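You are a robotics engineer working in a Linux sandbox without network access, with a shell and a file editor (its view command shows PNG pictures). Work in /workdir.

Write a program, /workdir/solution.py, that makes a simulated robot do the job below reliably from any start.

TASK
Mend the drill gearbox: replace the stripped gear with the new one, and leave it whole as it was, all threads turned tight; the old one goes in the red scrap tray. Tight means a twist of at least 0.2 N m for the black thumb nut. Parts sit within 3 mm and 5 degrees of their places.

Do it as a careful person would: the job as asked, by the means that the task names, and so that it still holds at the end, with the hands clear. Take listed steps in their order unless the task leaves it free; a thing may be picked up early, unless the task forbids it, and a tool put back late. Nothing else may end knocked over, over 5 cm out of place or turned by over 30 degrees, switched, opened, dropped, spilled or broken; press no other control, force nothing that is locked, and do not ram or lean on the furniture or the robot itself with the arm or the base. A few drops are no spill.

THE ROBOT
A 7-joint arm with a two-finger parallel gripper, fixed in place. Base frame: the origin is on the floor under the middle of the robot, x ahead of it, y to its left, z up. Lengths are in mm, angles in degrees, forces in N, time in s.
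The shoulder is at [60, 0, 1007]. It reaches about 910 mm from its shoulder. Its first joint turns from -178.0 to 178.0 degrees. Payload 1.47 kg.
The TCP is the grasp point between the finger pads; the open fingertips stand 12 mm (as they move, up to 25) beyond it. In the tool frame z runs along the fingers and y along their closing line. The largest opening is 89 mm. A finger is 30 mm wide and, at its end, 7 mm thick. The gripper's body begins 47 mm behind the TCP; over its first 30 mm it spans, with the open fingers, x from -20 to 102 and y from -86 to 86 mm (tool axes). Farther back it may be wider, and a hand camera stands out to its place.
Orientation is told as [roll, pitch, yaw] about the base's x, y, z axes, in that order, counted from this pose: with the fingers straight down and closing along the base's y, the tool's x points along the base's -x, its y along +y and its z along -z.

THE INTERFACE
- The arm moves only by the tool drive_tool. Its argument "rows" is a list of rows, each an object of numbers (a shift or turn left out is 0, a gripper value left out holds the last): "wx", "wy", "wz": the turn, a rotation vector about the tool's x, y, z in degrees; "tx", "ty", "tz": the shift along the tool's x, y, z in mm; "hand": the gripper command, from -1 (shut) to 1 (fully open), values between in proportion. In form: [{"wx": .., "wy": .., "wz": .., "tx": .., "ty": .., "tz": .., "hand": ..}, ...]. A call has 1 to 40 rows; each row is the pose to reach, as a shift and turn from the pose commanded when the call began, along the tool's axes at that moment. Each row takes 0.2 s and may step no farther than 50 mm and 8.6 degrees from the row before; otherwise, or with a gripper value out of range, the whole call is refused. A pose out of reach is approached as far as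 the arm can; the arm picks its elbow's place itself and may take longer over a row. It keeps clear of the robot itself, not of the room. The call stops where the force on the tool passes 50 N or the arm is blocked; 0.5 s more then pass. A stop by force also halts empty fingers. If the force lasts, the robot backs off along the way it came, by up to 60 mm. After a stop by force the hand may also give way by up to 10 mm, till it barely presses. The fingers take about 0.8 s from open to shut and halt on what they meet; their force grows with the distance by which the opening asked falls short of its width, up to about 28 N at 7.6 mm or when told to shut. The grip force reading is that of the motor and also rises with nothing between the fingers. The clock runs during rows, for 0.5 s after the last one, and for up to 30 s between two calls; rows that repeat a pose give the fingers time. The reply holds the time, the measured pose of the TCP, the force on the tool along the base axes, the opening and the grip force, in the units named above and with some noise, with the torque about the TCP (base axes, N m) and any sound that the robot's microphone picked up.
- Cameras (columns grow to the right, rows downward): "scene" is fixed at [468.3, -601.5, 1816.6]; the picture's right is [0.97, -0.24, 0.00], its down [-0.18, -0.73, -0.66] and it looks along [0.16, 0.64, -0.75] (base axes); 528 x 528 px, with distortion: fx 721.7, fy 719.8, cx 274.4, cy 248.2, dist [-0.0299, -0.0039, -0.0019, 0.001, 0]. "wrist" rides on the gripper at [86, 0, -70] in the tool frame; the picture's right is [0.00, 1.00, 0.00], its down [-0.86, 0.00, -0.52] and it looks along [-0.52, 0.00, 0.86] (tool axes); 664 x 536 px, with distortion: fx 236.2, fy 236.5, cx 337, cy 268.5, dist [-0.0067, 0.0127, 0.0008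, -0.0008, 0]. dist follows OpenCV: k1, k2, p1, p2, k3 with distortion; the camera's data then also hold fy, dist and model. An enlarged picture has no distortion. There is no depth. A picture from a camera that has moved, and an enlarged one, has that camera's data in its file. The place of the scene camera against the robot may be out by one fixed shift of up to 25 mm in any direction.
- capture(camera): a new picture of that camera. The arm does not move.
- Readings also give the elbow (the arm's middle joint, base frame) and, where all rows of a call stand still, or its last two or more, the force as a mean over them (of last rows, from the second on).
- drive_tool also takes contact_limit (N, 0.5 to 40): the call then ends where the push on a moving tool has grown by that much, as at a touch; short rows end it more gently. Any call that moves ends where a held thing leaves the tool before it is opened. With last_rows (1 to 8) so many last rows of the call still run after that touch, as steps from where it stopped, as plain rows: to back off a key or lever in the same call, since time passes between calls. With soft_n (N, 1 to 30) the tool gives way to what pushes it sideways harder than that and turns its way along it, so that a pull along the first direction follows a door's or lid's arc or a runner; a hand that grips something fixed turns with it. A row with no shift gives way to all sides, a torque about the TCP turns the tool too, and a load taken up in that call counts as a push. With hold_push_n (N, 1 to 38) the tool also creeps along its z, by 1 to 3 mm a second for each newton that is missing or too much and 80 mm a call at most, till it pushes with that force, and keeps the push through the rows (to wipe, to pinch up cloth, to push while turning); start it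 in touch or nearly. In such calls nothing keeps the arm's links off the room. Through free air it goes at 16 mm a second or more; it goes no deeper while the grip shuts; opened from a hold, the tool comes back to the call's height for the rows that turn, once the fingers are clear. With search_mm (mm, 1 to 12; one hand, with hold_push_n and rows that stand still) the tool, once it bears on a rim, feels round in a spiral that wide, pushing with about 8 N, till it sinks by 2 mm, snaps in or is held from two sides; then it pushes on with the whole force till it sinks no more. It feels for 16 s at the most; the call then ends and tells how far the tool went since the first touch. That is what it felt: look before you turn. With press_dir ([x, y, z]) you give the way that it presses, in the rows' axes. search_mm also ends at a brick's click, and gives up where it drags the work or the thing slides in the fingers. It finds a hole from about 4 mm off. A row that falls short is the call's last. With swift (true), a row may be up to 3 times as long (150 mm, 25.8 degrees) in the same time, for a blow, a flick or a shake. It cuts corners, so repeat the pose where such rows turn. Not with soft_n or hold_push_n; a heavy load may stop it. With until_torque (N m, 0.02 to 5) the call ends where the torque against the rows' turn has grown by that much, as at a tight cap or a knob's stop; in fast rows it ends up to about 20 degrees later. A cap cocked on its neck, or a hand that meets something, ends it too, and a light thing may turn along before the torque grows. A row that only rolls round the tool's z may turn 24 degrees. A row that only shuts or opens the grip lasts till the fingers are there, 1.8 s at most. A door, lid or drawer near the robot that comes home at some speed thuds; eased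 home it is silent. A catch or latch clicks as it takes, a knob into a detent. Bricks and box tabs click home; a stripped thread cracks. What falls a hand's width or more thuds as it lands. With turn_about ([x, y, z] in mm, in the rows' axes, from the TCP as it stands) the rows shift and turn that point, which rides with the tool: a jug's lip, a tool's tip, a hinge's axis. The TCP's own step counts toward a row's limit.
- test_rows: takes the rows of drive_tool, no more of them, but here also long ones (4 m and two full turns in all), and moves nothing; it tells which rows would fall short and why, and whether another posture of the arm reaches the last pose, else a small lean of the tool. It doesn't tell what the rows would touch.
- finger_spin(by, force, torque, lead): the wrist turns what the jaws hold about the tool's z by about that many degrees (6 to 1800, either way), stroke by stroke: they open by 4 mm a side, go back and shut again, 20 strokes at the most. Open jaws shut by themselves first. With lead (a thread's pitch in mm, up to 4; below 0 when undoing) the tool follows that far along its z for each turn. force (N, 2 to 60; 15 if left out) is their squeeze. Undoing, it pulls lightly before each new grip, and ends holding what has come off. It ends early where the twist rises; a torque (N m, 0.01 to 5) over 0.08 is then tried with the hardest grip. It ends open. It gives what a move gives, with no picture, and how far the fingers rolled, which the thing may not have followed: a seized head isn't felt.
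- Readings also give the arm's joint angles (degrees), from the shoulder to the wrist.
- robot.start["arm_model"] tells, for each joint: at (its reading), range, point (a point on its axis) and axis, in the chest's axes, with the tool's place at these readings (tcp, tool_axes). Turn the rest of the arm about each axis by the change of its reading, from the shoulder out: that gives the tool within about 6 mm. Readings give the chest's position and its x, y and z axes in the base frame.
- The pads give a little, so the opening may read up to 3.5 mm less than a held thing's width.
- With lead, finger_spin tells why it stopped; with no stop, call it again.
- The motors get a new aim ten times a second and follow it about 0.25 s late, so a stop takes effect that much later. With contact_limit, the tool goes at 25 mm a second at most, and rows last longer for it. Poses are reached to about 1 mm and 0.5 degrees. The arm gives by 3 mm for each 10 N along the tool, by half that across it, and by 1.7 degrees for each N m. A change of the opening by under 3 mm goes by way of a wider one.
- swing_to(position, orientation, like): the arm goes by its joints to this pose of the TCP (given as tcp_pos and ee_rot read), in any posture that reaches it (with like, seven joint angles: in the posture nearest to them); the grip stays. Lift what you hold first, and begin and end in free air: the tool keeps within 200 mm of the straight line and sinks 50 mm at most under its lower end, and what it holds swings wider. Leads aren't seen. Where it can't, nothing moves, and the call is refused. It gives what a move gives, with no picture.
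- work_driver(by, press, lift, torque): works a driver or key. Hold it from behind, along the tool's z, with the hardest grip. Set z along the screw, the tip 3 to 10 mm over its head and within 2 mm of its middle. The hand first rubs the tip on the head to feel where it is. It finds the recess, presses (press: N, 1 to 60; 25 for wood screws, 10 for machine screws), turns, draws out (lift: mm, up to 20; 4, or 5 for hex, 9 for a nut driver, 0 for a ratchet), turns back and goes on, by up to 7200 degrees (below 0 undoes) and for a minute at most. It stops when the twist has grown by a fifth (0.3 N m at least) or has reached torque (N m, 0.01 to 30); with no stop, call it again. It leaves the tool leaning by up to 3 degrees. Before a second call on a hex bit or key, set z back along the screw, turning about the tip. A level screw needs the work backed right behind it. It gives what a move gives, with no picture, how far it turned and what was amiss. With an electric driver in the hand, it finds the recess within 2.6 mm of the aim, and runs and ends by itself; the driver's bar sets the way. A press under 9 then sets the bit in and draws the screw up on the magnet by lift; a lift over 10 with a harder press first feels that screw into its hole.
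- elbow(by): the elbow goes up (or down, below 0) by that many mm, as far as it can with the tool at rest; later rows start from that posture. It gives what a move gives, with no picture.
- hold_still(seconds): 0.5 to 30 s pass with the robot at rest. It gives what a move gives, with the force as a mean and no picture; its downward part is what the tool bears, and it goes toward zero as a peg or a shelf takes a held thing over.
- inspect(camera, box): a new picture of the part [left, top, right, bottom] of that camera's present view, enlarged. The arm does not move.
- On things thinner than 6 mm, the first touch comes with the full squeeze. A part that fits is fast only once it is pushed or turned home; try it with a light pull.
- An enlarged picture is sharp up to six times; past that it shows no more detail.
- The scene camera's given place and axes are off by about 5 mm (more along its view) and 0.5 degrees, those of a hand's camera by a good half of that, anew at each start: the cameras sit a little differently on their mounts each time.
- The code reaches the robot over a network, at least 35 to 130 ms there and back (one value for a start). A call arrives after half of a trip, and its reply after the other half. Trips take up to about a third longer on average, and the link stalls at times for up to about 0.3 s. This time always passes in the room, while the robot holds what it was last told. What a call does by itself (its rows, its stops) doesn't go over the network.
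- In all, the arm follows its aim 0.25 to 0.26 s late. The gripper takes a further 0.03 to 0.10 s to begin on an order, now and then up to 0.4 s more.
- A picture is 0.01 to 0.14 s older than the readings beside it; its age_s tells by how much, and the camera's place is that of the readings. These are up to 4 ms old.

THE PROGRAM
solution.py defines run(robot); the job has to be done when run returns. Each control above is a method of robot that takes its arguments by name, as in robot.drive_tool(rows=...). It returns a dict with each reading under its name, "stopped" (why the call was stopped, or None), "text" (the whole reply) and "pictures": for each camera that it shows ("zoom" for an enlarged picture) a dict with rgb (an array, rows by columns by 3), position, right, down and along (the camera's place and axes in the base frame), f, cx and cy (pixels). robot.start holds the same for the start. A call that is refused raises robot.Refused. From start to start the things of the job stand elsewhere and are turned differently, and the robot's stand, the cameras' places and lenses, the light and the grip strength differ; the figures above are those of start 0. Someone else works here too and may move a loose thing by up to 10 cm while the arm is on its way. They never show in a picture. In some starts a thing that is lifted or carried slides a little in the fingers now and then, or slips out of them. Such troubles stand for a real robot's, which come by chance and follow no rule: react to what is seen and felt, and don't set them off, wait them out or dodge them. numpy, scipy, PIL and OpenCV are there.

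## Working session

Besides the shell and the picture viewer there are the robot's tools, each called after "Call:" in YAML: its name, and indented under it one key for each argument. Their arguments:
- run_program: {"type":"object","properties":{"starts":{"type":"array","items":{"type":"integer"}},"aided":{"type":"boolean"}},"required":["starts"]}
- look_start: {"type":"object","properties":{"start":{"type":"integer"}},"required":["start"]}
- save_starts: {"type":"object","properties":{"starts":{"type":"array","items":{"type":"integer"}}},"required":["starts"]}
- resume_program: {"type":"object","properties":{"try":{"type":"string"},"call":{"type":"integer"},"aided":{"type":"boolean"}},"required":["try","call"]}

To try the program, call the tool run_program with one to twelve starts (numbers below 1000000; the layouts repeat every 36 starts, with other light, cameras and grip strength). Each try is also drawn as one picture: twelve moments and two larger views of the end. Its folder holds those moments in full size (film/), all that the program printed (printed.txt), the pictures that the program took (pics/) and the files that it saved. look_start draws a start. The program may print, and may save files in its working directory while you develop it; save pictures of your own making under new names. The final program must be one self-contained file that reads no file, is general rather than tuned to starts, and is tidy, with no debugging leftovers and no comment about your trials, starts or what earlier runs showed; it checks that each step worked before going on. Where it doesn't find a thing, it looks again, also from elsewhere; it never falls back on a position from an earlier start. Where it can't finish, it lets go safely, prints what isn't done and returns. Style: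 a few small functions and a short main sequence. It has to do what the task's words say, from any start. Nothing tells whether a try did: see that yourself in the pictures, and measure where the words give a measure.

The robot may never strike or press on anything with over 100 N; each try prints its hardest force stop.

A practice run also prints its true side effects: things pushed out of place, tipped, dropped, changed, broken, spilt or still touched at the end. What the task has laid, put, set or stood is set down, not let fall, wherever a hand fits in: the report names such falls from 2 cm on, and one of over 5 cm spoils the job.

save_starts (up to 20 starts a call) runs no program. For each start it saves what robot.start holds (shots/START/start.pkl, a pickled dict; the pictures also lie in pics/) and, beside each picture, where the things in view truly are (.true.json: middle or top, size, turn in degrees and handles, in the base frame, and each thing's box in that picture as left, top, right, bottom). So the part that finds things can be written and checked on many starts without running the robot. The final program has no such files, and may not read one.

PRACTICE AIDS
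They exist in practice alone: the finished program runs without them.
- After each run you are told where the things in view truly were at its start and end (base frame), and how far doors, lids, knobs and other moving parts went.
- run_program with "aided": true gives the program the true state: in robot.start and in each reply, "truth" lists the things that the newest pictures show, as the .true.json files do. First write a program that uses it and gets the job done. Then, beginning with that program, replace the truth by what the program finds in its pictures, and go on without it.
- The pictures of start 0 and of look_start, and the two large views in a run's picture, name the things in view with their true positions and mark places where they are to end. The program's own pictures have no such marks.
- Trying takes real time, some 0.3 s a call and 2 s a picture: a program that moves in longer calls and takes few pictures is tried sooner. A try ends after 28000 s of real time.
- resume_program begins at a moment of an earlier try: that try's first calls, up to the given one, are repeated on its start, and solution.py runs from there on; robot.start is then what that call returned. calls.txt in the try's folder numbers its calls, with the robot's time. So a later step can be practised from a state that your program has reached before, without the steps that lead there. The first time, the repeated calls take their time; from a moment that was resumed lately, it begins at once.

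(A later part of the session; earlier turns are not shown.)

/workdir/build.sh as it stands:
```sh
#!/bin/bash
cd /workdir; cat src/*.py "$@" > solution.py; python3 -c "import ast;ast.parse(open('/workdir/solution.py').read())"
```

```bash
cd /workdir
cp -r src src_v1; grep -v "^ *#[0-9]* drive 11" runs/023_start0/log.txt | cut -c1-210 | sed -n 1,135p
```

```text
#1 hold_ 0 {'seconds': 0.5} t 1.1 p [435.1, 193.0, 1105.7] r [0.0, 0.0, 0.0] F [0.4, 0.3, 0.1] Tz 0.01 w 88.8 q [-37, -145] 
> find_gearbox (.) 
  #2 drive 1  t 1.9 p [435.1, 193.0, 1105.6] r [0.0, 0.0, 0.0] F [0.6, 0.6, 0.7] Tz 0.03 w 88.8 q [-37, -145] 
  = spot (., [300.   0.], 850, 5) -> (0.63, [710. 175.], 90)
  #3 swing 0 {'position': [494.52709133430136, 116.98806305154268, 1090.0], 'orientation': [0, 0, -164.9315118405078]} t 6.9 p [494.3, 117.2, 1090.2] r [0.1, 0.2, -165.2] F [0.6, 0.0, 0.0] Tz -0.02 w 88.8 q [-5
  #4 drive 6  t 9.5 p [709.7, 176.3, 1054.5] r [0.1, 5.0, -165.1] F [-0.3, 0.3, 0.4] Tz 0.0 w 88.8 q [0, 0] 
  #5 capture []
  = spot (., [710. 175.], 150, 3) -> (0.58, [716. 184.], 90)
  #6 drive 15  t 13.6 p [715.8, 153.6, 1025.3] r [-2.8, -0.6, 89.9] F [0.5, -0.1, -0.8] Tz 0.0 w 88.8 q [-14, 100] 
  #7 capture []
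  #8 inspect [('new gear', [606.0, 314.0, 754.0], -102.0, 0), ('gearbox cove', [715.0, 180.0, 858.0], -90.0, 0), ('black thumb ', [715.0, 241.0, 875.0], -90.0, 0), ('black thumb ', [715.0, 119.0, 875.0], -90.0,
  #9 drive 13  t 17.0 p [716.5, 183.6, 1024.8] r [-1.1, 3.8, 179.9] F [0.7, -0.2, -0.1] Tz 0.01 w 88.8 q [-1, 16] 
  #10 capture []
  #11 inspect [('new gear', [606.0, 314.0, 754.0], -102.0, 0), ('gearbox cove', [715.0, 180.0, 858.0], -90.0, 0), ('black thumb ', [715.0, 241.0, 875.0], -90.0, 0), ('black thumb ', [715.0, 119.0, 875.0], -90.0
  #12 drive 13  t 20.4 p [716.1, 213.8, 1027.4] r [5.6, 1.9, -89.7] F [0.0, -0.8, 0.4] Tz -0.01 w 88.8 q [12, -69] 
  #13 capture []
  #14 inspect [('new gear', [606.0, 314.0, 754.0], -102.0, 0), ('gearbox cove', [715.0, 180.0, 858.0], -90.0, 0), ('black thumb ', [715.0, 241.0, 875.0], -90.0, 0), ('black thumb ', [715.0, 119.0, 875.0], -90.0
  #15 drive 3  t 22.0 p [715.1, 245.5, 935.4] r [1.7, 0.8, -89.9] F [0.4, 1.0, -0.9] Tz -0.01 w 88.8 q [12, -66] 
  #16 inspect [('new gear', [606.0, 314.0, 754.0], -102.0, 0), ('gearbox cove', [715.0, 180.0, 858.0], -90.0, 0), ('black thumb ', [715.0, 241.0, 875.0], -90.0, 0), ('black thumb ', [715.0, 119.0, 875.0], -90.0
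  #17 drive 7  t 24.8 p [696.2, 239.7, 937.8] r [8.7, 18.3, -133.6] F [-0.7, 0.7, 0.7] Tz 0.0 w 88.8 q [5, -22] 
  #18 inspect [('new gear', [606.0, 314.0, 754.0], -102.0, 0), ('gearbox cove', [715.0, 180.0, 858.0], -90.0, 0), ('black thumb ', [715.0, 241.0, 875.0], -90.0, 0), ('black thumb ', [715.0, 119.0, 875.0], -90.0
  #19 drive 13  t 28.1 p [696.2, 117.6, 935.9] r [-16.7, 10.8, 133.4] F [-0.2, 0.6, -0.1] Tz 0.02 w 88.8 q [-12, 50] 
  #20 inspect [('new gear', [606.0, 314.0, 754.0], -102.0, 0), ('gearbox cove', [715.0, 180.0, 858.0], -90.0, 0), ('black thumb ', [715.0, 241.0, 875.0], -90.0, 0), ('black thumb ', [715.0, 119.0, 875.0], -90.0
  #21 drive 8  t 30.5 p [716.0, 124.8, 936.3] r [-0.1, -0.1, 89.9] F [0.2, 0.6, 0.2] Tz -0.02 w 88.8 q [-18, 95] 
  #22 inspect [('new gear', [606.0, 314.0, 754.0], -102.0, 0), ('gearbox cove', [715.0, 180.0, 858.0], -90.0, 0), ('black thumb ', [715.0, 241.0, 875.0], -90.0, 0), ('black thumb ', [715.0, 119.0, 875.0], -90.0
  = calibrate (array([ 1.49, -1.48,  2.05, -0.02, -0.04,  0.18]), array([715.66, 180.04]), np.float64(0.18081555670854677), np.float64(740.4058337615733))
> unscrew (., thumb nut) 
  #23 drive 1  t 32.5 p [715.9, 123.6, 944.9] r [-0.2, -0.1, 90.0] F [0.2, 0.3, -0.8] Tz 0.03 w 88.8 q [-18, 95] 
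  #24 drive 3  t 33.7 p [715.3, 120.1, 944.6] r [-0.2, -0.1, 70.4] F [0.2, 0.2, 0.0] Tz -0.02 w 88.8 q [-22, 113] 
  #25 drive 1  t 35.1 p [715.2, 119.6, 945.1] r [0.0, -0.1, 70.3] F [-0.8, -0.2, 0.6] Tz 0.04 w 36.2 q [-21, 113] 
  > grip (., thumb nut, [715.85 119.04 894.41], -109.71) 
    > align (., [715.85 119.04 912.41], -109.71, 0) 
      #26 drive 1  t 36.6 p [715.7, 119.8, 912.3] r [0.0, -0.1, 70.3] F [0.2, -0.7, -0.4] Tz 0.03 w 36.2 q [-21, 113] 
      #27 drive 1  t 38.2 p [716.6, 119.4, 912.7] r [0.0, -0.1, 70.3] F [0.3, 0.0, -0.9] Tz 0.02 w 36.2 q [-21, 113] 
      #28 drive 1  t 39.0 p [715.9, 119.3, 912.0] r [0.0, -0.1, 70.3] F [0.4, 0.7, -0.7] Tz 0.0 w 36.2 q [-21, 113] 
    #29 drive 4 {'contact_limit': 6} t 40.4 p [714.9, 118.4, 895.3] r [0.0, -0.1, 70.4] F [0.4, 0.7, -0.1] Tz 0.01 w 36.2 q [-21, 112] 
    #30 drive 1  t 41.6 p [714.4, 117.9, 894.6] r [0.1, -0.1, 70.4] F [-2.8, 0.7, 0.7] Tz 0.01 w 25.5 q [-21, 112] 
  < grip True
  #48 drive 5 {'contact_limit': 5} t 96.7 p [714.3, 119.9, 901.0] r [-0.2, 0.2, -49.4] F [-4.1, 0.5, 0.0] Tz 0.0 w 25.2 q [23, -112] stopped in row 4: the force on the tool changed by as much as was asked; th
  #49 drive 1  t 97.5 p [714.3, 119.9, 901.0] r [-0.2, 0.2, -49.4] F [-7.7, 0.4, 0.3] Tz -0.01 w 25.2 q [23, -112] 
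  #52 drive 5 {'contact_limit': 5} t 105.7 p [715.5, 118.6, 912.5] r [-0.1, -0.1, -49.8] F [-0.3, 0.6, -0.1] Tz 0.01 w 25.1 q [23, -112] 
> park (., thumb nut) 
  = best_pose (., <(1435, 3)>, <(485, 3)>, <(19,)>, 0, <(301, 301)>) -> (24.00, [716.22   0.04 767.1 ], 0.00)
  > lower (., thumb nut, [716.22   0.04 755.41], 0.00, 0) 
    #53 drive 2  t 107.2 p [716.3, 117.9, 945.7] r [-0.2, -0.1, -49.8] F [-0.2, -0.2, -0.1] Tz -0.01 w 25.1 q [23, -113] 
    #54 drive 18  t 111.5 p [717.5, -1.2, 947.1] r [0.2, 0.0, -179.9] F [-0.5, -0.7, 0.3] Tz 0.0 w 25.1 q [0, 0] 
    #55 drive 3  t 113.5 p [717.0, 1.4, 828.1] r [0.2, 0.0, -179.8] F [0.0, 0.1, -0.3] Tz 0.03 w 25.1 q [0, 0] 
    #56 drive 15 {'contact_limit': 4} t 117.1 p [717.6, 0.2, 767.1] r [0.2, 0.2, -179.8] F [-0.6, -0.1, 0.1] Tz -0.02 w 25.1 q [0, 0] stopped in row 15: the force on the tool changed by as much as was asked; t
    #57 drive 1  t 118.8 p [716.2, -0.5, 766.2] r [0.2, 0.1, -179.8] F [-0.2, -0.4, -0.8] Tz 0.02 w 36.0 q [0, 0] 
  < lower True
> unscrew (., thumb nut) 
  #58 drive 8  t 121.0 p [717.1, -0.2, 943.9] r [0.2, 0.1, -179.8] F [-0.3, -0.6, -0.9] Tz -0.03 w 36.0 q [0, 0] 
  #59 drive 14  t 124.4 p [716.4, 241.3, 944.3] r [-1.9, -0.9, 80.0] F [-0.9, -0.1, 0.5] Tz 0.0 w 36.0 q [-13, 117] 
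  #60 drive 1  t 125.2 p [716.9, 240.4, 943.3] r [-1.8, -0.9, 80.1] F [-0.2, 0.7, 0.6] Tz -0.01 w 36.0 q [-13, 117] 
  > grip (., thumb nut, [715.46 241.04 894.41], -99.81) 
    > align (., [715.46 241.04 912.41], -99.81, 0) 
      #61 drive 1  t 126.1 p [714.2, 240.8, 912.0] r [-0.2, 0.1, 80.1] F [-0.3, -0.3, -0.7] Tz 0.0 w 36.0 q [-13, 117] 
      #62 drive 1  t 126.9 p [715.8, 240.5, 911.4] r [0.0, 0.2, 80.1] F [0.4, 0.3, -0.2] Tz 0.01 w 36.0 q [-12, 117] 
      #63 drive 1  t 127.7 p [716.2, 241.6, 912.3] r [0.0, 0.2, 80.1] F [0.0, -0.4, -0.1] Tz -0.02 w 36.0 q [-12, 117] 
      #64 drive 1  t 128.5 p [715.1, 240.9, 911.3] r [0.0, -0.3, 80.6] F [-0.2, -0.3, 0.1] Tz -0.01 w 36.0 q [-12, 116] 
      #65 drive 1  t 129.3 p [715.0, 240.8, 912.6] r [0.0, -0.3, 80.1] F [-0.1, -0.3, 0.7] Tz 0.02 w 36.0 q [-12, 116] 
      #66 drive 1  t 130.1 p [715.5, 241.8, 912.4] r [0.0, 0.2, 80.1] F [0.7, 0.4, -0.2] Tz 0.05 w 36.0 q [-12, 117] 
    #67 drive 4 {'contact_limit': 6} t 131.5 p [715.7, 240.5, 895.3] r [0.1, 0.2, 80.1] F [-0.9, -0.5, 0.5] Tz 0.0 w 36.0 q [-12, 116] 
    #68 drive 1  t 132.7 p [714.9, 240.5, 895.5] r [0.2, 0.2, 80.1] F [-1.8, -0.2, 0.9] Tz 0.01 w 25.6 q [-12, 116] 
  < grip True
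  #86 drive 5 {'contact_limit': 5} t 188.6 p [715.9, 239.5, 912.5] r [-0.1, 0.0, -39.9] F [-0.3, 1.0, 0.5] Tz 0.03 w 25.2 q [20, -114] 
> park (., thumb nut) 
  = best_pose (., <(1435, 3)>, <(485, 3)>, <(19,)>, 0, <(301, 301)>) -> (27.00, [589.49 233.64 768.  ], 53.81)
  > lower (., thumb nut, [589.49 233.64 755.41], 53.81, 0) 
    #87 drive 2  t 190.0 p [715.7, 239.3, 945.2] r [1.5, -0.7, -40.0] F [-0.6, -0.9, -0.4] Tz -0.04 w 25.2 q [21, -115] 
    #88 drive 12  t 193.0 p [589.3, 234.8, 947.9] r [-0.3, -0.2, -126.1] F [0.1, -0.6, -1.2] Tz -0.02 w 25.2 q [11, -27] 
    #89 drive 3  t 194.9 p [591.6, 235.6, 832.6] r [-0.3, -0.2, -126.0] F [-0.6, 0.6, -0.6] Tz -0.02 w 25.2 q [10, -26] 
    #90 drive 15 {'contact_limit': 4} t 198.7 p [590.5, 233.0, 767.2] r [-0.2, 0.0, -126.0] F [0.1, -0.1, 0.9] Tz 0.01 w 25.2 q [9, -25] stopped in row 15: the force on the tool changed by as much as was asked;
    #91 drive 1  t 200.4 p [589.2, 233.6, 766.1] r [-0.2, 0.0, -126.0] F [0.5, 0.5, 1.1] Tz 0.01 w 36.1 q [9, -25] 
  < lower True
> take_out (., cover) 
  #92 drive 8  t 202.6 p [590.2, 234.7, 944.2] r [-0.2, 0.0, -126.0] F [0.2, 0.5, -0.3] Tz 0.01 w 36.1 q [12, -27] 
  #93 drive 5  t 204.2 p [717.5, 179.6, 944.7] r [-0.3, 0.1, -89.8] F [-0.1, -0.3, 0.4] Tz 0.0 w 36.1 q [14, -71] 
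  #94 drive 1  t 205.6 p [717.6, 179.2, 944.2] r [-0.3, 0.0, -89.9] F [-0.5, -0.6, 0.2] Tz 0.01 w 88.7 q [14, -71] 
  > grip (., cover, [715.66 180.04 866.21], 90.18) 
    > align (., [715.66 180.04 901.21], 90.18, 0) 
      #95 drive 2  t 206.6 p [715.0, 180.2, 901.6] r [-0.3, 0.0, -89.9] F [0.2, 0.4, 0.9] Tz 0.02 w 88.7 q [14, -70] 
      #96 drive 1  t 207.3 p [716.1, 179.8, 900.1] r [0.2, -0.1, -89.9] F [-1.3, 1.0, -0.2] Tz 0.0 w 88.7 q [14, -70] 
      #97 drive 1  t 208.1 p [716.1, 179.9, 900.1] r [0.2, -0.1, -89.9] F [0.6, -0.1, 1.1] Tz -0.02 w 88.7 q [14, -70] 
      #98 drive 1  t 208.9 p [715.1, 180.2, 901.1] r [-0.3, 0.0, -89.9] F [0.5, 0.2, -0.6] Tz -0.02 w 88.7 q [14, -70] 
      #99 drive 1  t 209.7 p [714.9, 179.2, 900.9] r [-0.3, 0.0, -89.9] F [-0.6, -0.7, -1.3] Tz 0.0 w 88.7 q [14, -70] 
      #100 drive 1  t 210.5 p [715.9, 180.3, 901.3] r [0.2, -0.1, -89.9] F [0.6, 0.3, -0.5] Tz 0.03 w 88.7 q [14, -70] 
    #101 drive 8 {'contact_limit': 6} t 212.7 p [717.3, 179.5, 866.1] r [0.1, -0.1, -89.9] F [-0.3, -0.6, 0.7] Tz 0.02 w 88.7 q [14, -70] 
    #102 drive 1  t 214.4 p [715.9, 179.7, 867.9] r [-0.1, -0.2, -89.8] F [-4.4, -0.7, 2.0] Tz -0.01 w 70.1 q [14, -70] 
  < grip True
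  #103 drive 5  t 216.0 p [717.0, 180.2, 906.2] r [0.2, -0.3, -89.8] F [0.9, -0.2, -2.6] Tz -0.03 w 70.1 q [14, -70] 
> park (., cover) 
  = best_pose (., <(1435, 3)>, <(647, 3)>, <(19,)>, 0, <(301, 301)>) -> (12.00, [743.42 -62.87 778.1 ], 39.74)
  > lower (., cover, [743.42 -62.87 796.41], 39.74, 0) 
    #104 drive 2  t 217.6 p [715.6, 180.7, 946.0] r [-0.1, -0.1, -89.7] F [-0.5, -0.7, -2.0] Tz -0.02 w 70.1 q [14, -71] 
    #105 drive 7  t 219.7 p [744.1, -62.7, 947.5] r [-0.1, 0.0, -140.2] F [-0.1, -1.1, -1.8] Tz -0.01 w 70.1 q [4, -44] 
    #106 drive 3  t 221.0 p [746.9, -62.5, 840.4] r [-0.1, 0.0, -140.1] F [0.3, 0.2, -2.2] Tz 0.0 w 70.1 q [4, -44] 
    #107 drive 15 {'contact_limit': 4} t 224.6 p [745.0, -63.3, 777.9] r [-0.1, 0.0, -140.1] F [-0.5, 0.5, -2.4] Tz 0.02 w 70.1 q [4, -44] stopped in row 15: the force on the tool changed by as much as was aske
    #108 drive 1  t 225.8 p [745.4, -62.3, 778.0] r [-0.1, 0.0, -140.1] F [-0.2, -0.1, -0.2] Tz 0.0 w 88.4 q [4, -44] 
  < lower True
#109 drive 7  t 227.8 p [743.7, -63.3, 945.0] r [0.1, 0.2, -140.1] F [0.5, -0.1, -0.1] Tz -0.01 w 88.4 q [4, -44] 
#110 drive 7  t 229.7 p [715.7, 177.3, 948.0] r [0.1, 0.0, -89.5] F [0.3, -0.5, -0.1] Tz 0.03 w 88.4 q [14, -71] 
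> see (., bush, [715.6  196.54 859.41], 4) 
  #111 inspect [('new gear', [606.0, 314.0, 754.0], -102.0, 0), ('double gear', [715.0, 162.0, 837.0], -90.0, 0), ('nylon bush', [715.0, 196.0, 852.0], -90.0, 0), ('gearbox cove', [745.0, -63.0, 768.0], -140.0,
  = rings (., [715.6  196.54 859.41], (4.30, 9.60), 4) -> ([715.62 196.4  859.41], 0.97)
< see [715.62 196.4  859.41]
> see (., double gear, [715.71 162.04 856.41], 4) 
  #112 inspect [('new gear', [606.0, 314.0, 754.0], -102.0, 0), ('double gear', [715.0, 162.0, 837.0], -90.0, 0), ('nylon bush', [715.0, 196.0, 852.0], -90.0, 0), ('gearbox cove', [745.0, -63.0, 768.0], -140.0,
  = rings (., [715.71 162.04 856.41], (3.25, 8), 4) -> ([715.86 161.94 856.41], 0.70)
< see [715.86 161.94 856.41]
> take_out (., bush) 
  #113 drive 1  t 230.9 p [714.7, 196.0, 947.6] r [0.1, 0.0, -89.6] F [0.6, -0.2, 0.5] Tz -0.01 w 88.4 q [14, -70] 
  #114 drive 1  t 232.3 p [714.7, 196.4, 947.5] r [0.0, 0.0, -89.6] F [1.1, -1.1, 0.8] Tz -0.03 w 29.7 q [14, -70] 
  > grip (., bush, [715.62 196.4  872.91], 90.18) 
    > align (., [715.62 196.4  890.91], 90.18, 0) 
      #115 drive 2  t 233.4 p [716.0, 196.8, 892.0] r [0.0, 0.0, -89.6] F [0.0, 0.6, -0.8] Tz 0.01 w 29.7 q [14, -69] 
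      #116 drive 1  t 234.3 p [716.1, 197.0, 892.5] r [0.1, 0.0, -89.6] F [0.1, 0.3, 0.3] Tz 0.03 w 29.7 q [14, -69] 
      #117 drive 1  t 235.1 p [715.0, 196.0, 890.9] r [0.1, 0.0, -89.6] F [-0.1, 0.2, 0.0] Tz -0.01 w 29.7 q [14, -69] 
      #118 drive 1  t 235.9 p [716.2, 196.4, 890.3] r [0.0, 0.0, -90.1] F [-1.0, 0.2, 0.4] Tz -0.01 w 29.7 q [14, -69] 
      #119 drive 1  t 236.7 p [716.2, 196.4, 890.5] r [0.0, 0.0, -90.1] F [-0.2, -0.1, 0.3] Tz -0.01 w 29.7 q [14, -69] 
      #120 drive 1  t 237.5 p [715.1, 196.8, 890.5] r [0.0, 0.0, -89.6] F [-0.3, 0.0, -0.2] Tz 0.03 w 29.7 q [14, -69] 
    #121 drive 4 {'contact_limit': 6} t 238.9 p [716.4, 195.7, 872.1] r [0.0, 0.0, -89.6] F [-0.5, -0.3, -0.3] Tz 0.0 w 29.7 q [14, -69] 
    #122 drive 1  t 240.1 p [715.8, 195.8, 871.9] r [-0.1, 0.0, -89.6] F [-2.9, -0.4, -0.4] Tz 0.0 w 18.5 q [14, -69] 
  < grip True
  #123 drive 3  t 241.2 p [716.0, 196.0, 891.9] r [0.0, 0.0, -89.6] F [0.8, -0.2, -0.9] Tz 0.01 w 18.5 q [14, -69] 
> park (., bush) 
  = best_pose (., <(1435, 3)>, <(466, 3)>, <(19,)>, 0, <(301, 301)>) -> (24.00, [598.71 161.67 765.9 ], 151.71)
  > lower (., bush, [598.71 161.67 753.41], 151.71, 0) 
    #124 drive 3  t 242.9 p [715.6, 197.2, 943.8] r [0.0, 0.0, -89.6] F [0.3, -0.3, -0.1] Tz 0.0 w 18.5 q [14, -70] 
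    #125 drive 9  t 245.3 p [601.2, 160.0, 944.2] r [0.0, 0.2, -28.4] F [0.1, -0.5, 0.2] Tz 0.01 w 18.5 q [27, -128] 
    #126 drive 3  t 246.6 p [600.5, 159.2, 823.9] r [0.0, 0.1, -28.3] F [0.4, -0.3, 0.9] Tz 0.03 w 18.5 q [25, -125] 
    #127 drive 15 {'contact_limit': 4} t 250.1 p [599.2, 160.0, 765.9] r [0.0, 0.1, -28.3] F [0.7, 0.2, 0.5] Tz -0.03 w 18.5 q [22, -122] stopped in row 14: the force on the tool changed by as much as was asked
    #128 drive 1  t 251.0 p [599.0, 160.1, 765.8] r [-0.1, 0.1, -28.3] F [-0.3, 0.4, -0.7] Tz -0.01 w 30.1 q [22, -123] 
  < lower True
> take_out (., double gear) 
```

View /workdir/runs/023_start0/film.png

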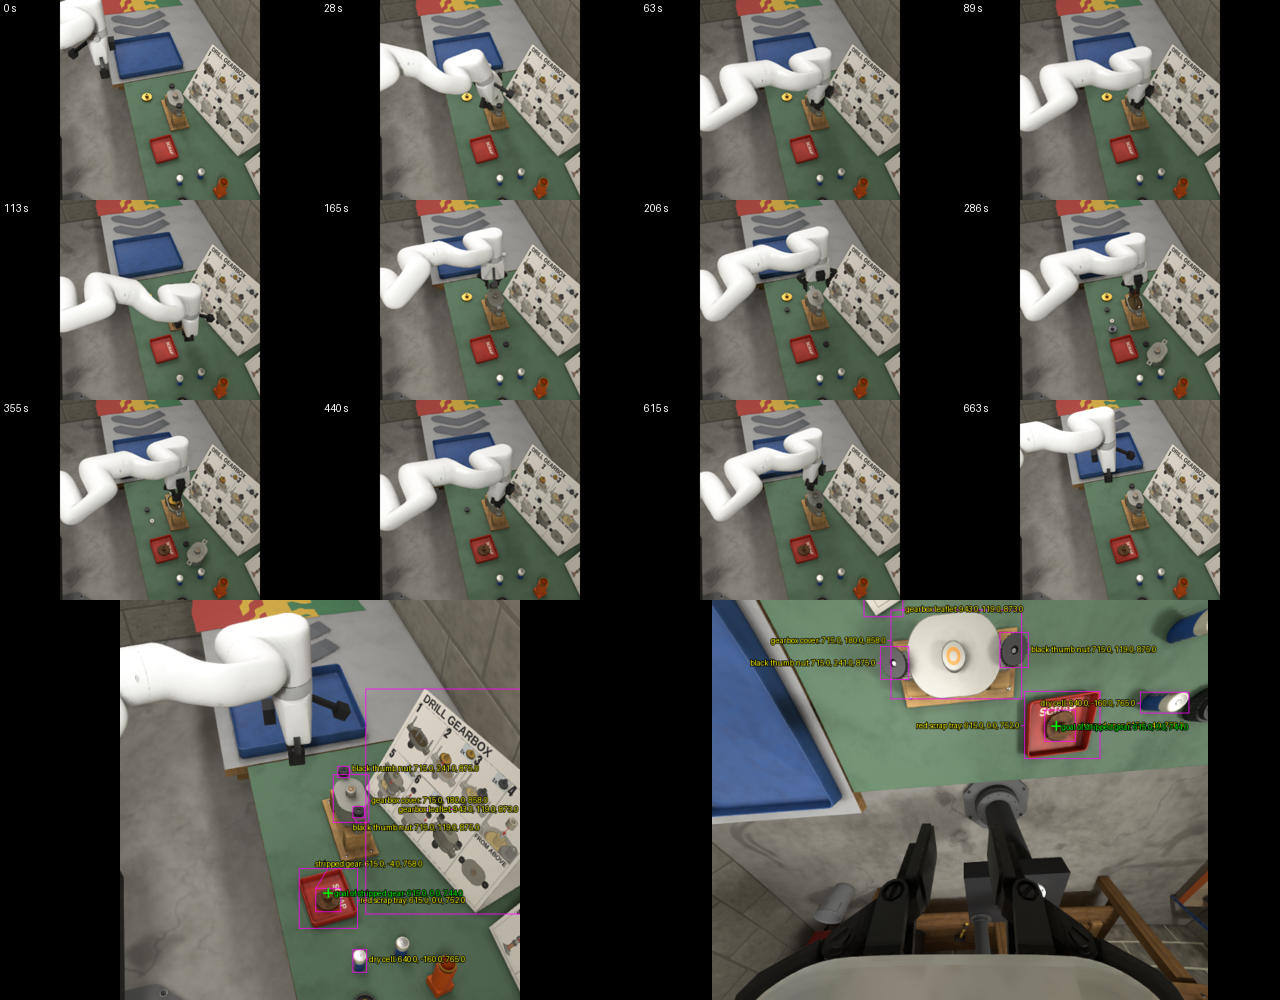

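```bash
cd /workdir && ls && cat build.sh && wc -l src/*.py dev/*.py && cat src/a_view.py src/b_arm.py
```

```text
build.sh
dev
pics
runs
shots
solution.py
src
src_v1
start0
tools
v
view
#!/bin/bash
cd /workdir; cat src/*.py "$@" > solution.py; python3 -c "import ast;ast.parse(open('/workdir/solution.py').read())"
  127 src/a_view.py
  136 src/b_arm.py
  136 src/c_bench.py
  325 src/d_job.py
   95 dev/base.py
   60 dev/dbg.py
   19 dev/e1.py
   16 dev/e10.py
   24 dev/e11.py
   26 dev/e12.py
    8 dev/e13.py
    8 dev/e14.py
   19 dev/e15.py
   12 dev/e2.py
   13 dev/e3.py
   20 dev/e4.py
   16 dev/e5.py
   31 dev/e6.py
   16 dev/e7.py
   20 dev/e8.py
   23 dev/e9.py
   21 dev/grid.py
   27 dev/s1.py
 1198 total
from dataclasses import dataclass

import cv2
import numpy as np
from scipy.optimize import least_squares
from scipy.spatial.transform import Rotation

BENCH = 740.0
STUD = 61.0
NUT_TOP = 142.5
COVER_TOP = 145.8


def unit(degrees):
    return np.array([np.cos(np.radians(degrees)), np.sin(np.radians(degrees))])


def bearing(vector):
    return np.degrees(np.arctan2(vector[1], vector[0]))


def wrap(degrees, period=360.0):
    return (degrees + period / 2) % period - period / 2


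def turn_by(vector):
    return Rotation.from_rotvec(vector, degrees=True).as_matrix()


def grid(half, step):
    """Offsets (x, y) of a square grid round its middle."""
    ticks = np.arange(-round(half / step), round(half / step) + 1) * step
    return np.stack(np.meshgrid(ticks, ticks, indexing='ij'), -1)


def spread(image, kernel):
    return cv2.filter2D(np.float32(image), -1, np.float32(kernel), borderType=cv2.BORDER_CONSTANT)


def share(image, region):
    """The share of the region that the image covers, for the region laid on every cell."""
    return spread(image, region / region.sum())


def peak(score):
    return np.unravel_index(np.argmax(score), score.shape)


class View:
    """A picture with its camera; mount is the camera's shift and turn from its given place."""

    def __init__(self, picture, mount=np.zeros(6)):
        self.picture = picture
        self.rgb = np.float32(picture['rgb'])
        axes = np.column_stack([picture['right'], picture['down'], picture['along']])
        self.position = picture['position'] + axes @ mount[:3]
        self.axes = axes @ turn_by(mount[3:])

    def pixels(self, points):
        picture = self.picture
        x, y, z = np.moveaxis((points - self.position) @ self.axes, -1, 0)
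        x, y = x / np.maximum(z, 1), y / np.maximum(z, 1)
        k1, k2, p1, p2, k3 = picture.get('dist', np.zeros(5))
        r2 = np.minimum(x * x + y * y, 4)
        gain = 1 + r2 * (k1 + r2 * (k2 + r2 * k3))
        u = x * gain + 2 * p1 * x * y + p2 * (r2 + 2 * x * x)
        v = y * gain + 2 * p2 * x * y + p1 * (r2 + 2 * y * y)
        return np.stack([picture['cx'] + picture['f'] * u, picture['cy'] + picture.get('fy', picture['f']) * v], -1)

    def flat(self, image, places, z):
        """The image as it falls on the places (x, y) of a level plane."""
        points = np.concatenate([places, np.full(places.shape[:-1] + (1,), z)], -1)
        return cv2.remap(np.float32(image), np.float32(self.pixels(points)), None, cv2.INTER_LINEAR)

    def colours(self):
        """Masks of the colours that matter, with the green mat as the standard of light."""
        rgb = cv2.GaussianBlur(self.rgb, (0, 0), 0.6) + 2
        greenish = rgb[..., 1] > 1.1 * np.maximum(rgb[..., 0], rgb[..., 2])
        standard = np.median(rgb[greenish], 0) if greenish.mean() > 0.01 else np.full(3, 120.0)
        r, g, b = np.moveaxis(rgb / standard * [0.78, 1, 0.78], -1, 0)
        mat = (g > 1.13 * r) & (g > 1.13 * b) & (g < 1.7 * r) & (g > 0.2)
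        plain = ~mat & (np.maximum(r, b) < 1.25 * np.minimum(r, b)) & (g < 1.25 * r) & (r < 1.25 * g)
        return dict(mat=mat, plain=plain, light=g, red=(r > 1.5 * g) & (b > 0.7 * g),
                    warm=~mat & (r > 0.95 * g) & (r < 1.9 * g) & (g > 1.2 * b))


def ring_map(view, places, z, radii):
    """For each place of a square grid, the share of these level circles round it that shows as an edge."""
    step = places[1, 0, 0] - places[0, 0, 0]
    image = cv2.GaussianBlur(view.flat(np.sqrt(view.rgb + 4), places, z), (0, 0), 1.2)
    gx, gy = np.gradient(image, axis=(0, 1))
    edges = ((gx + 1j * gy) ** 2).sum(-1) / ((gx * gx + gy * gy).sum(-1) + 0.01)
    around = grid(max(radii) + 4 * step, step) @ [1, 1j]
    rings = [np.exp(-0.5 * ((abs(around) - radius) / step) ** 2) for radius in radii]
    kernel = sum(ring / ring.sum() for ring in rings) * np.exp(2j * np.angle(around)) / len(radii)
    return spread(edges.real, kernel.real) + spread(edges.imag, kernel.imag)


def find_rings(view, guess, radii, reach):
    """The middle of level, concentric circles within reach of the guess, and how well they show (0 to 1)."""
    offsets = grid(max(radii) + reach + 1, 0.2)
    score = ring_map(view, guess[:2] + offsets, guess[2], radii)
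    i, j = peak(np.where(np.abs(offsets).max(-1) <= reach, score, -1))
    weights = np.maximum(score[i - 3:i + 4, j - 3:j + 4] - 0.85 * abs(score[i, j]), 0)[..., None] + 1e-9
    middle = (offsets[i - 3:i + 4, j - 3:j + 4] * weights).sum((0, 1)) / weights.sum()
    return guess + np.r_[middle, 0], score[i, j]


def spot_gearbox(view, near, half, step):
    """The best match for two dark nuts beside a grey cover over a wooden base: score, place, long axis."""
    places, masks = near + grid(half, step), view.colours()
    rims = ring_map(view, near + grid(half, step / 3), BENCH + NUT_TOP, [12.5])
    dull = view.flat(~masks['mat'] & ~masks['warm'] & (masks['light'] < 1.3), places, BENCH + NUT_TOP)
    nuts = cv2.dilate(rims, np.ones((5, 5)))[::3, ::3].clip(0) * share(dull, np.hypot(*grid(10, step).T) < 10)
    grey = view.flat(masks['plain'] & (masks['light'] > 0.7), places, BENCH + 128)
    wood, mat = view.flat(masks['warm'], places, BENCH + 10), view.flat(masks['mat'], places, BENCH)
    offsets, best = grid(130, step), (0, near, 0)
    for axis in np.arange(0, 180, step):
        along, across = offsets @ unit(axis), np.abs(offsets @ unit(axis + 90))
        base = (np.abs(along) < 95) & (across < 40)
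        score = (np.minimum(*(share(nuts, np.hypot(along - side, across) < step) for side in (STUD, -STUD)))
                 * share(grey, np.hypot(np.maximum(np.abs(along) - 12, 0), across) < 34)
                 * np.minimum(share(wood, base) / 0.25, 1)
                 * np.minimum(share(mat, (np.abs(along) < 125) & (across < 100) & ~base) / 0.25, 1))
        if score.max() > best[0]:
            best = score.max(), places[peak(score)], axis
    return best


SHOULDER = np.array([60.0, 0.0, 1007.0])
UP = np.array([0.0, 0.0, 1.0])
CAMERA = dict(position=[86, 0, -70], right=[0, 1, 0], down=[-0.856, 0, -0.517], along=[-0.517, 0, 0.856])


class Stuck(Exception):
    """The job can't go on."""


class Dropped(Exception):
    """The held part is no longer between the fingers."""


def azimuth(place):
    return bearing((place[..., :2] - SHOULDER[:2]).T)


def least_lean(position):
    """How far the tool has to lean toward the robot for the arm to reach the position."""
    out, up = np.linalg.norm(position[:2] - SHOULDER[:2]), position[2] - SHOULDER[2]
    for lean in range(45):
        c, s = unit(lean)
        if np.hypot(out * c + up * s - 76, out * s - up * c - 246.7) < 644:
            break
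    return lean


def tool_axes(position, heading, lean=0):
    """The tool's axes with its camera toward the heading and its top leaning toward the robot."""
    level = turn_by([0, 0, heading]) @ np.diag([1.0, -1.0, -1.0])
    return turn_by(np.r_[unit(azimuth(position) - 90) * lean, 0]) @ level


def hand(opening):
    return float(np.clip(2 * opening / 89 - 1, -1, 1))


class Arm:
    """Moves in base coordinates. It keeps the commanded pose (aim, axes) beside the measured one."""

    def __init__(self, robot):
        self.robot, self.mount = robot, np.zeros(6)
        self.read(robot.hold_still(seconds=0.5))
        self.accept()

    def read(self, reply):
        self.reply, self.position, self.width = reply, np.array(reply['tcp_pos']), reply['width']
        self.measured = Rotation.from_euler('xyz', reply['ee_rot'], degrees=True).as_matrix() @ np.diag([-1, 1, -1])
        return reply['stopped']

    def accept(self):
        """Take the measured pose for the commanded one."""
        self.aim, self.axes = self.position, self.measured
        self.heading = self.measured_heading()
        self.lean = np.degrees(np.arcsin(self.axes[:2, 2] @ unit(azimuth(self.aim))))

    def measured_heading(self):
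        by_joint = azimuth(self.position) - self.reply['joint angles'][6]
        return by_joint + wrap(bearing(self.measured[:, 1]) + 90 - by_joint)

    def command(self, pose):
        self.aim, self.heading, self.lean = pose[:3], pose[3], pose[4]
        self.axes = tool_axes(self.aim, self.heading, self.lean)

    def row(self, pose):
        turn = Rotation.from_matrix(self.axes.T @ tool_axes(pose[:3], *pose[3:])).as_rotvec(degrees=True)
        values = np.r_[self.axes.T @ (pose[:3] - self.aim), turn]
        return dict(zip(('tx', 'ty', 'tz', 'wx', 'wy', 'wz'), map(float, values)))

    def move(self, position, heading=None, lean=0, step=40, **options):
        """Go in a straight line, leaning more where the reach needs it. Returns why it stopped, or None."""
        position = np.array(position, float)
        start = np.r_[self.aim, self.heading, self.lean]
        end = np.r_[position, self.heading if heading is None else heading, max(lean, least_lean(position))]
        way = end - start
        count = int(max(np.linalg.norm(way[:3]) / step, np.hypot(way[3], way[4] * 1.5) / 7.5)) + 1
        for leg in np.array_split(np.linspace(start, end, count + 1)[1:], -(-count // 22)):
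            stopped = self.read(self.robot.drive_tool(rows=[self.row(pose) for pose in leg], **options))
            if not stopped:
                self.command(leg[-1])
            elif "row's line" in stopped:
                self.command(start + way * ((self.position - start[:3]) @ way[:3] / (way[:3] @ way[:3] + 1e-9)))
                return stopped
            else:
                self.accept()
                return stopped

    def align(self, position, heading=None, lean=0, step=40):
        """Go to a pose in free air and take out what friction leaves of an error."""
        heading = self.heading if heading is None else heading
        self.move(position, heading, lean, step)
        for _ in range(5):
            miss = self.position - self.aim
            twist = Rotation.from_matrix(self.measured @ self.axes.T).as_rotvec(degrees=True)
            if np.linalg.norm(miss * [1, 1, 0.3]) < 0.35 and np.linalg.norm(twist) < 0.3:
                break
            self.aim, self.axes = self.aim + 0.6 * miss, turn_by(0.6 * twist) @ self.axes
            self.move(position, heading, lean)

    def roll(self, heading, rise=0.0, opening=None, **options):
        """Set the fingers if asked, then roll quickly about the tool's axis to the heading."""
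        turn, rows = heading - self.heading, [] if opening is None else [dict(hand=hand(opening))]
        for part in np.linspace(0, 1, int(abs(turn) / 24.01) + 2)[1:]:
            rows.append(dict(wz=float(-turn * part), tz=float(-rise * part)))
        stopped = self.read(self.robot.drive_tool(rows=rows, **options))
        part = np.clip((self.measured_heading() - self.heading) / (turn + 1e-9), 0, 1) if stopped else 1
        self.command(np.r_[self.aim + UP * rise * part, self.heading + turn * part, self.lean])
        return stopped

    def fingers(self, opening):
        self.read(self.robot.drive_tool(rows=[dict(hand=hand(opening))]))

    def face(self, place):
        """Swing to a high pose toward the place, elbow up and wrist in the middle of its range."""
        heading = azimuth(place)
        position = np.r_[SHOULDER[:2] + 450 * unit(heading), BENCH + 350]
        self.read(self.robot.swing_to(position=position.tolist(), orientation=[0, 0, float(wrap(heading - 180))],
                                      like=[float(heading), 0, 0, 90, 0, 90, 0]))
        self.command(np.r_[position, heading, 0])

    def look(self, point=None, radius=None):
        """A picture from the hand; enlarged to the given radius round a point, if there is one."""
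        if point is None:
            return View(self.robot.capture(camera='wrist')['pictures']['wrist'], self.mount)
        lens = self.robot.start['pictures']['wrist']
        camera = {key: self.measured @ value for key, value in CAMERA.items()}
        camera['position'] += self.position
        middle = View(dict(lens, **camera), self.mount).pixels(point)
        height, width = lens['rgb'].shape[:2]
        half = max(lens['f'] * radius / ((point - camera['position']) @ camera['along']), height / 12)
        half = np.minimum([half * width / height, half], [width / 2, height / 2])
        middle = np.clip(middle, half, [width, height] - half)
        box = [int(edge) for edge in np.r_[middle - half, middle + half]]
        return View(self.robot.inspect(camera='wrist', box=box)['pictures']['zoom'], self.mount)
```

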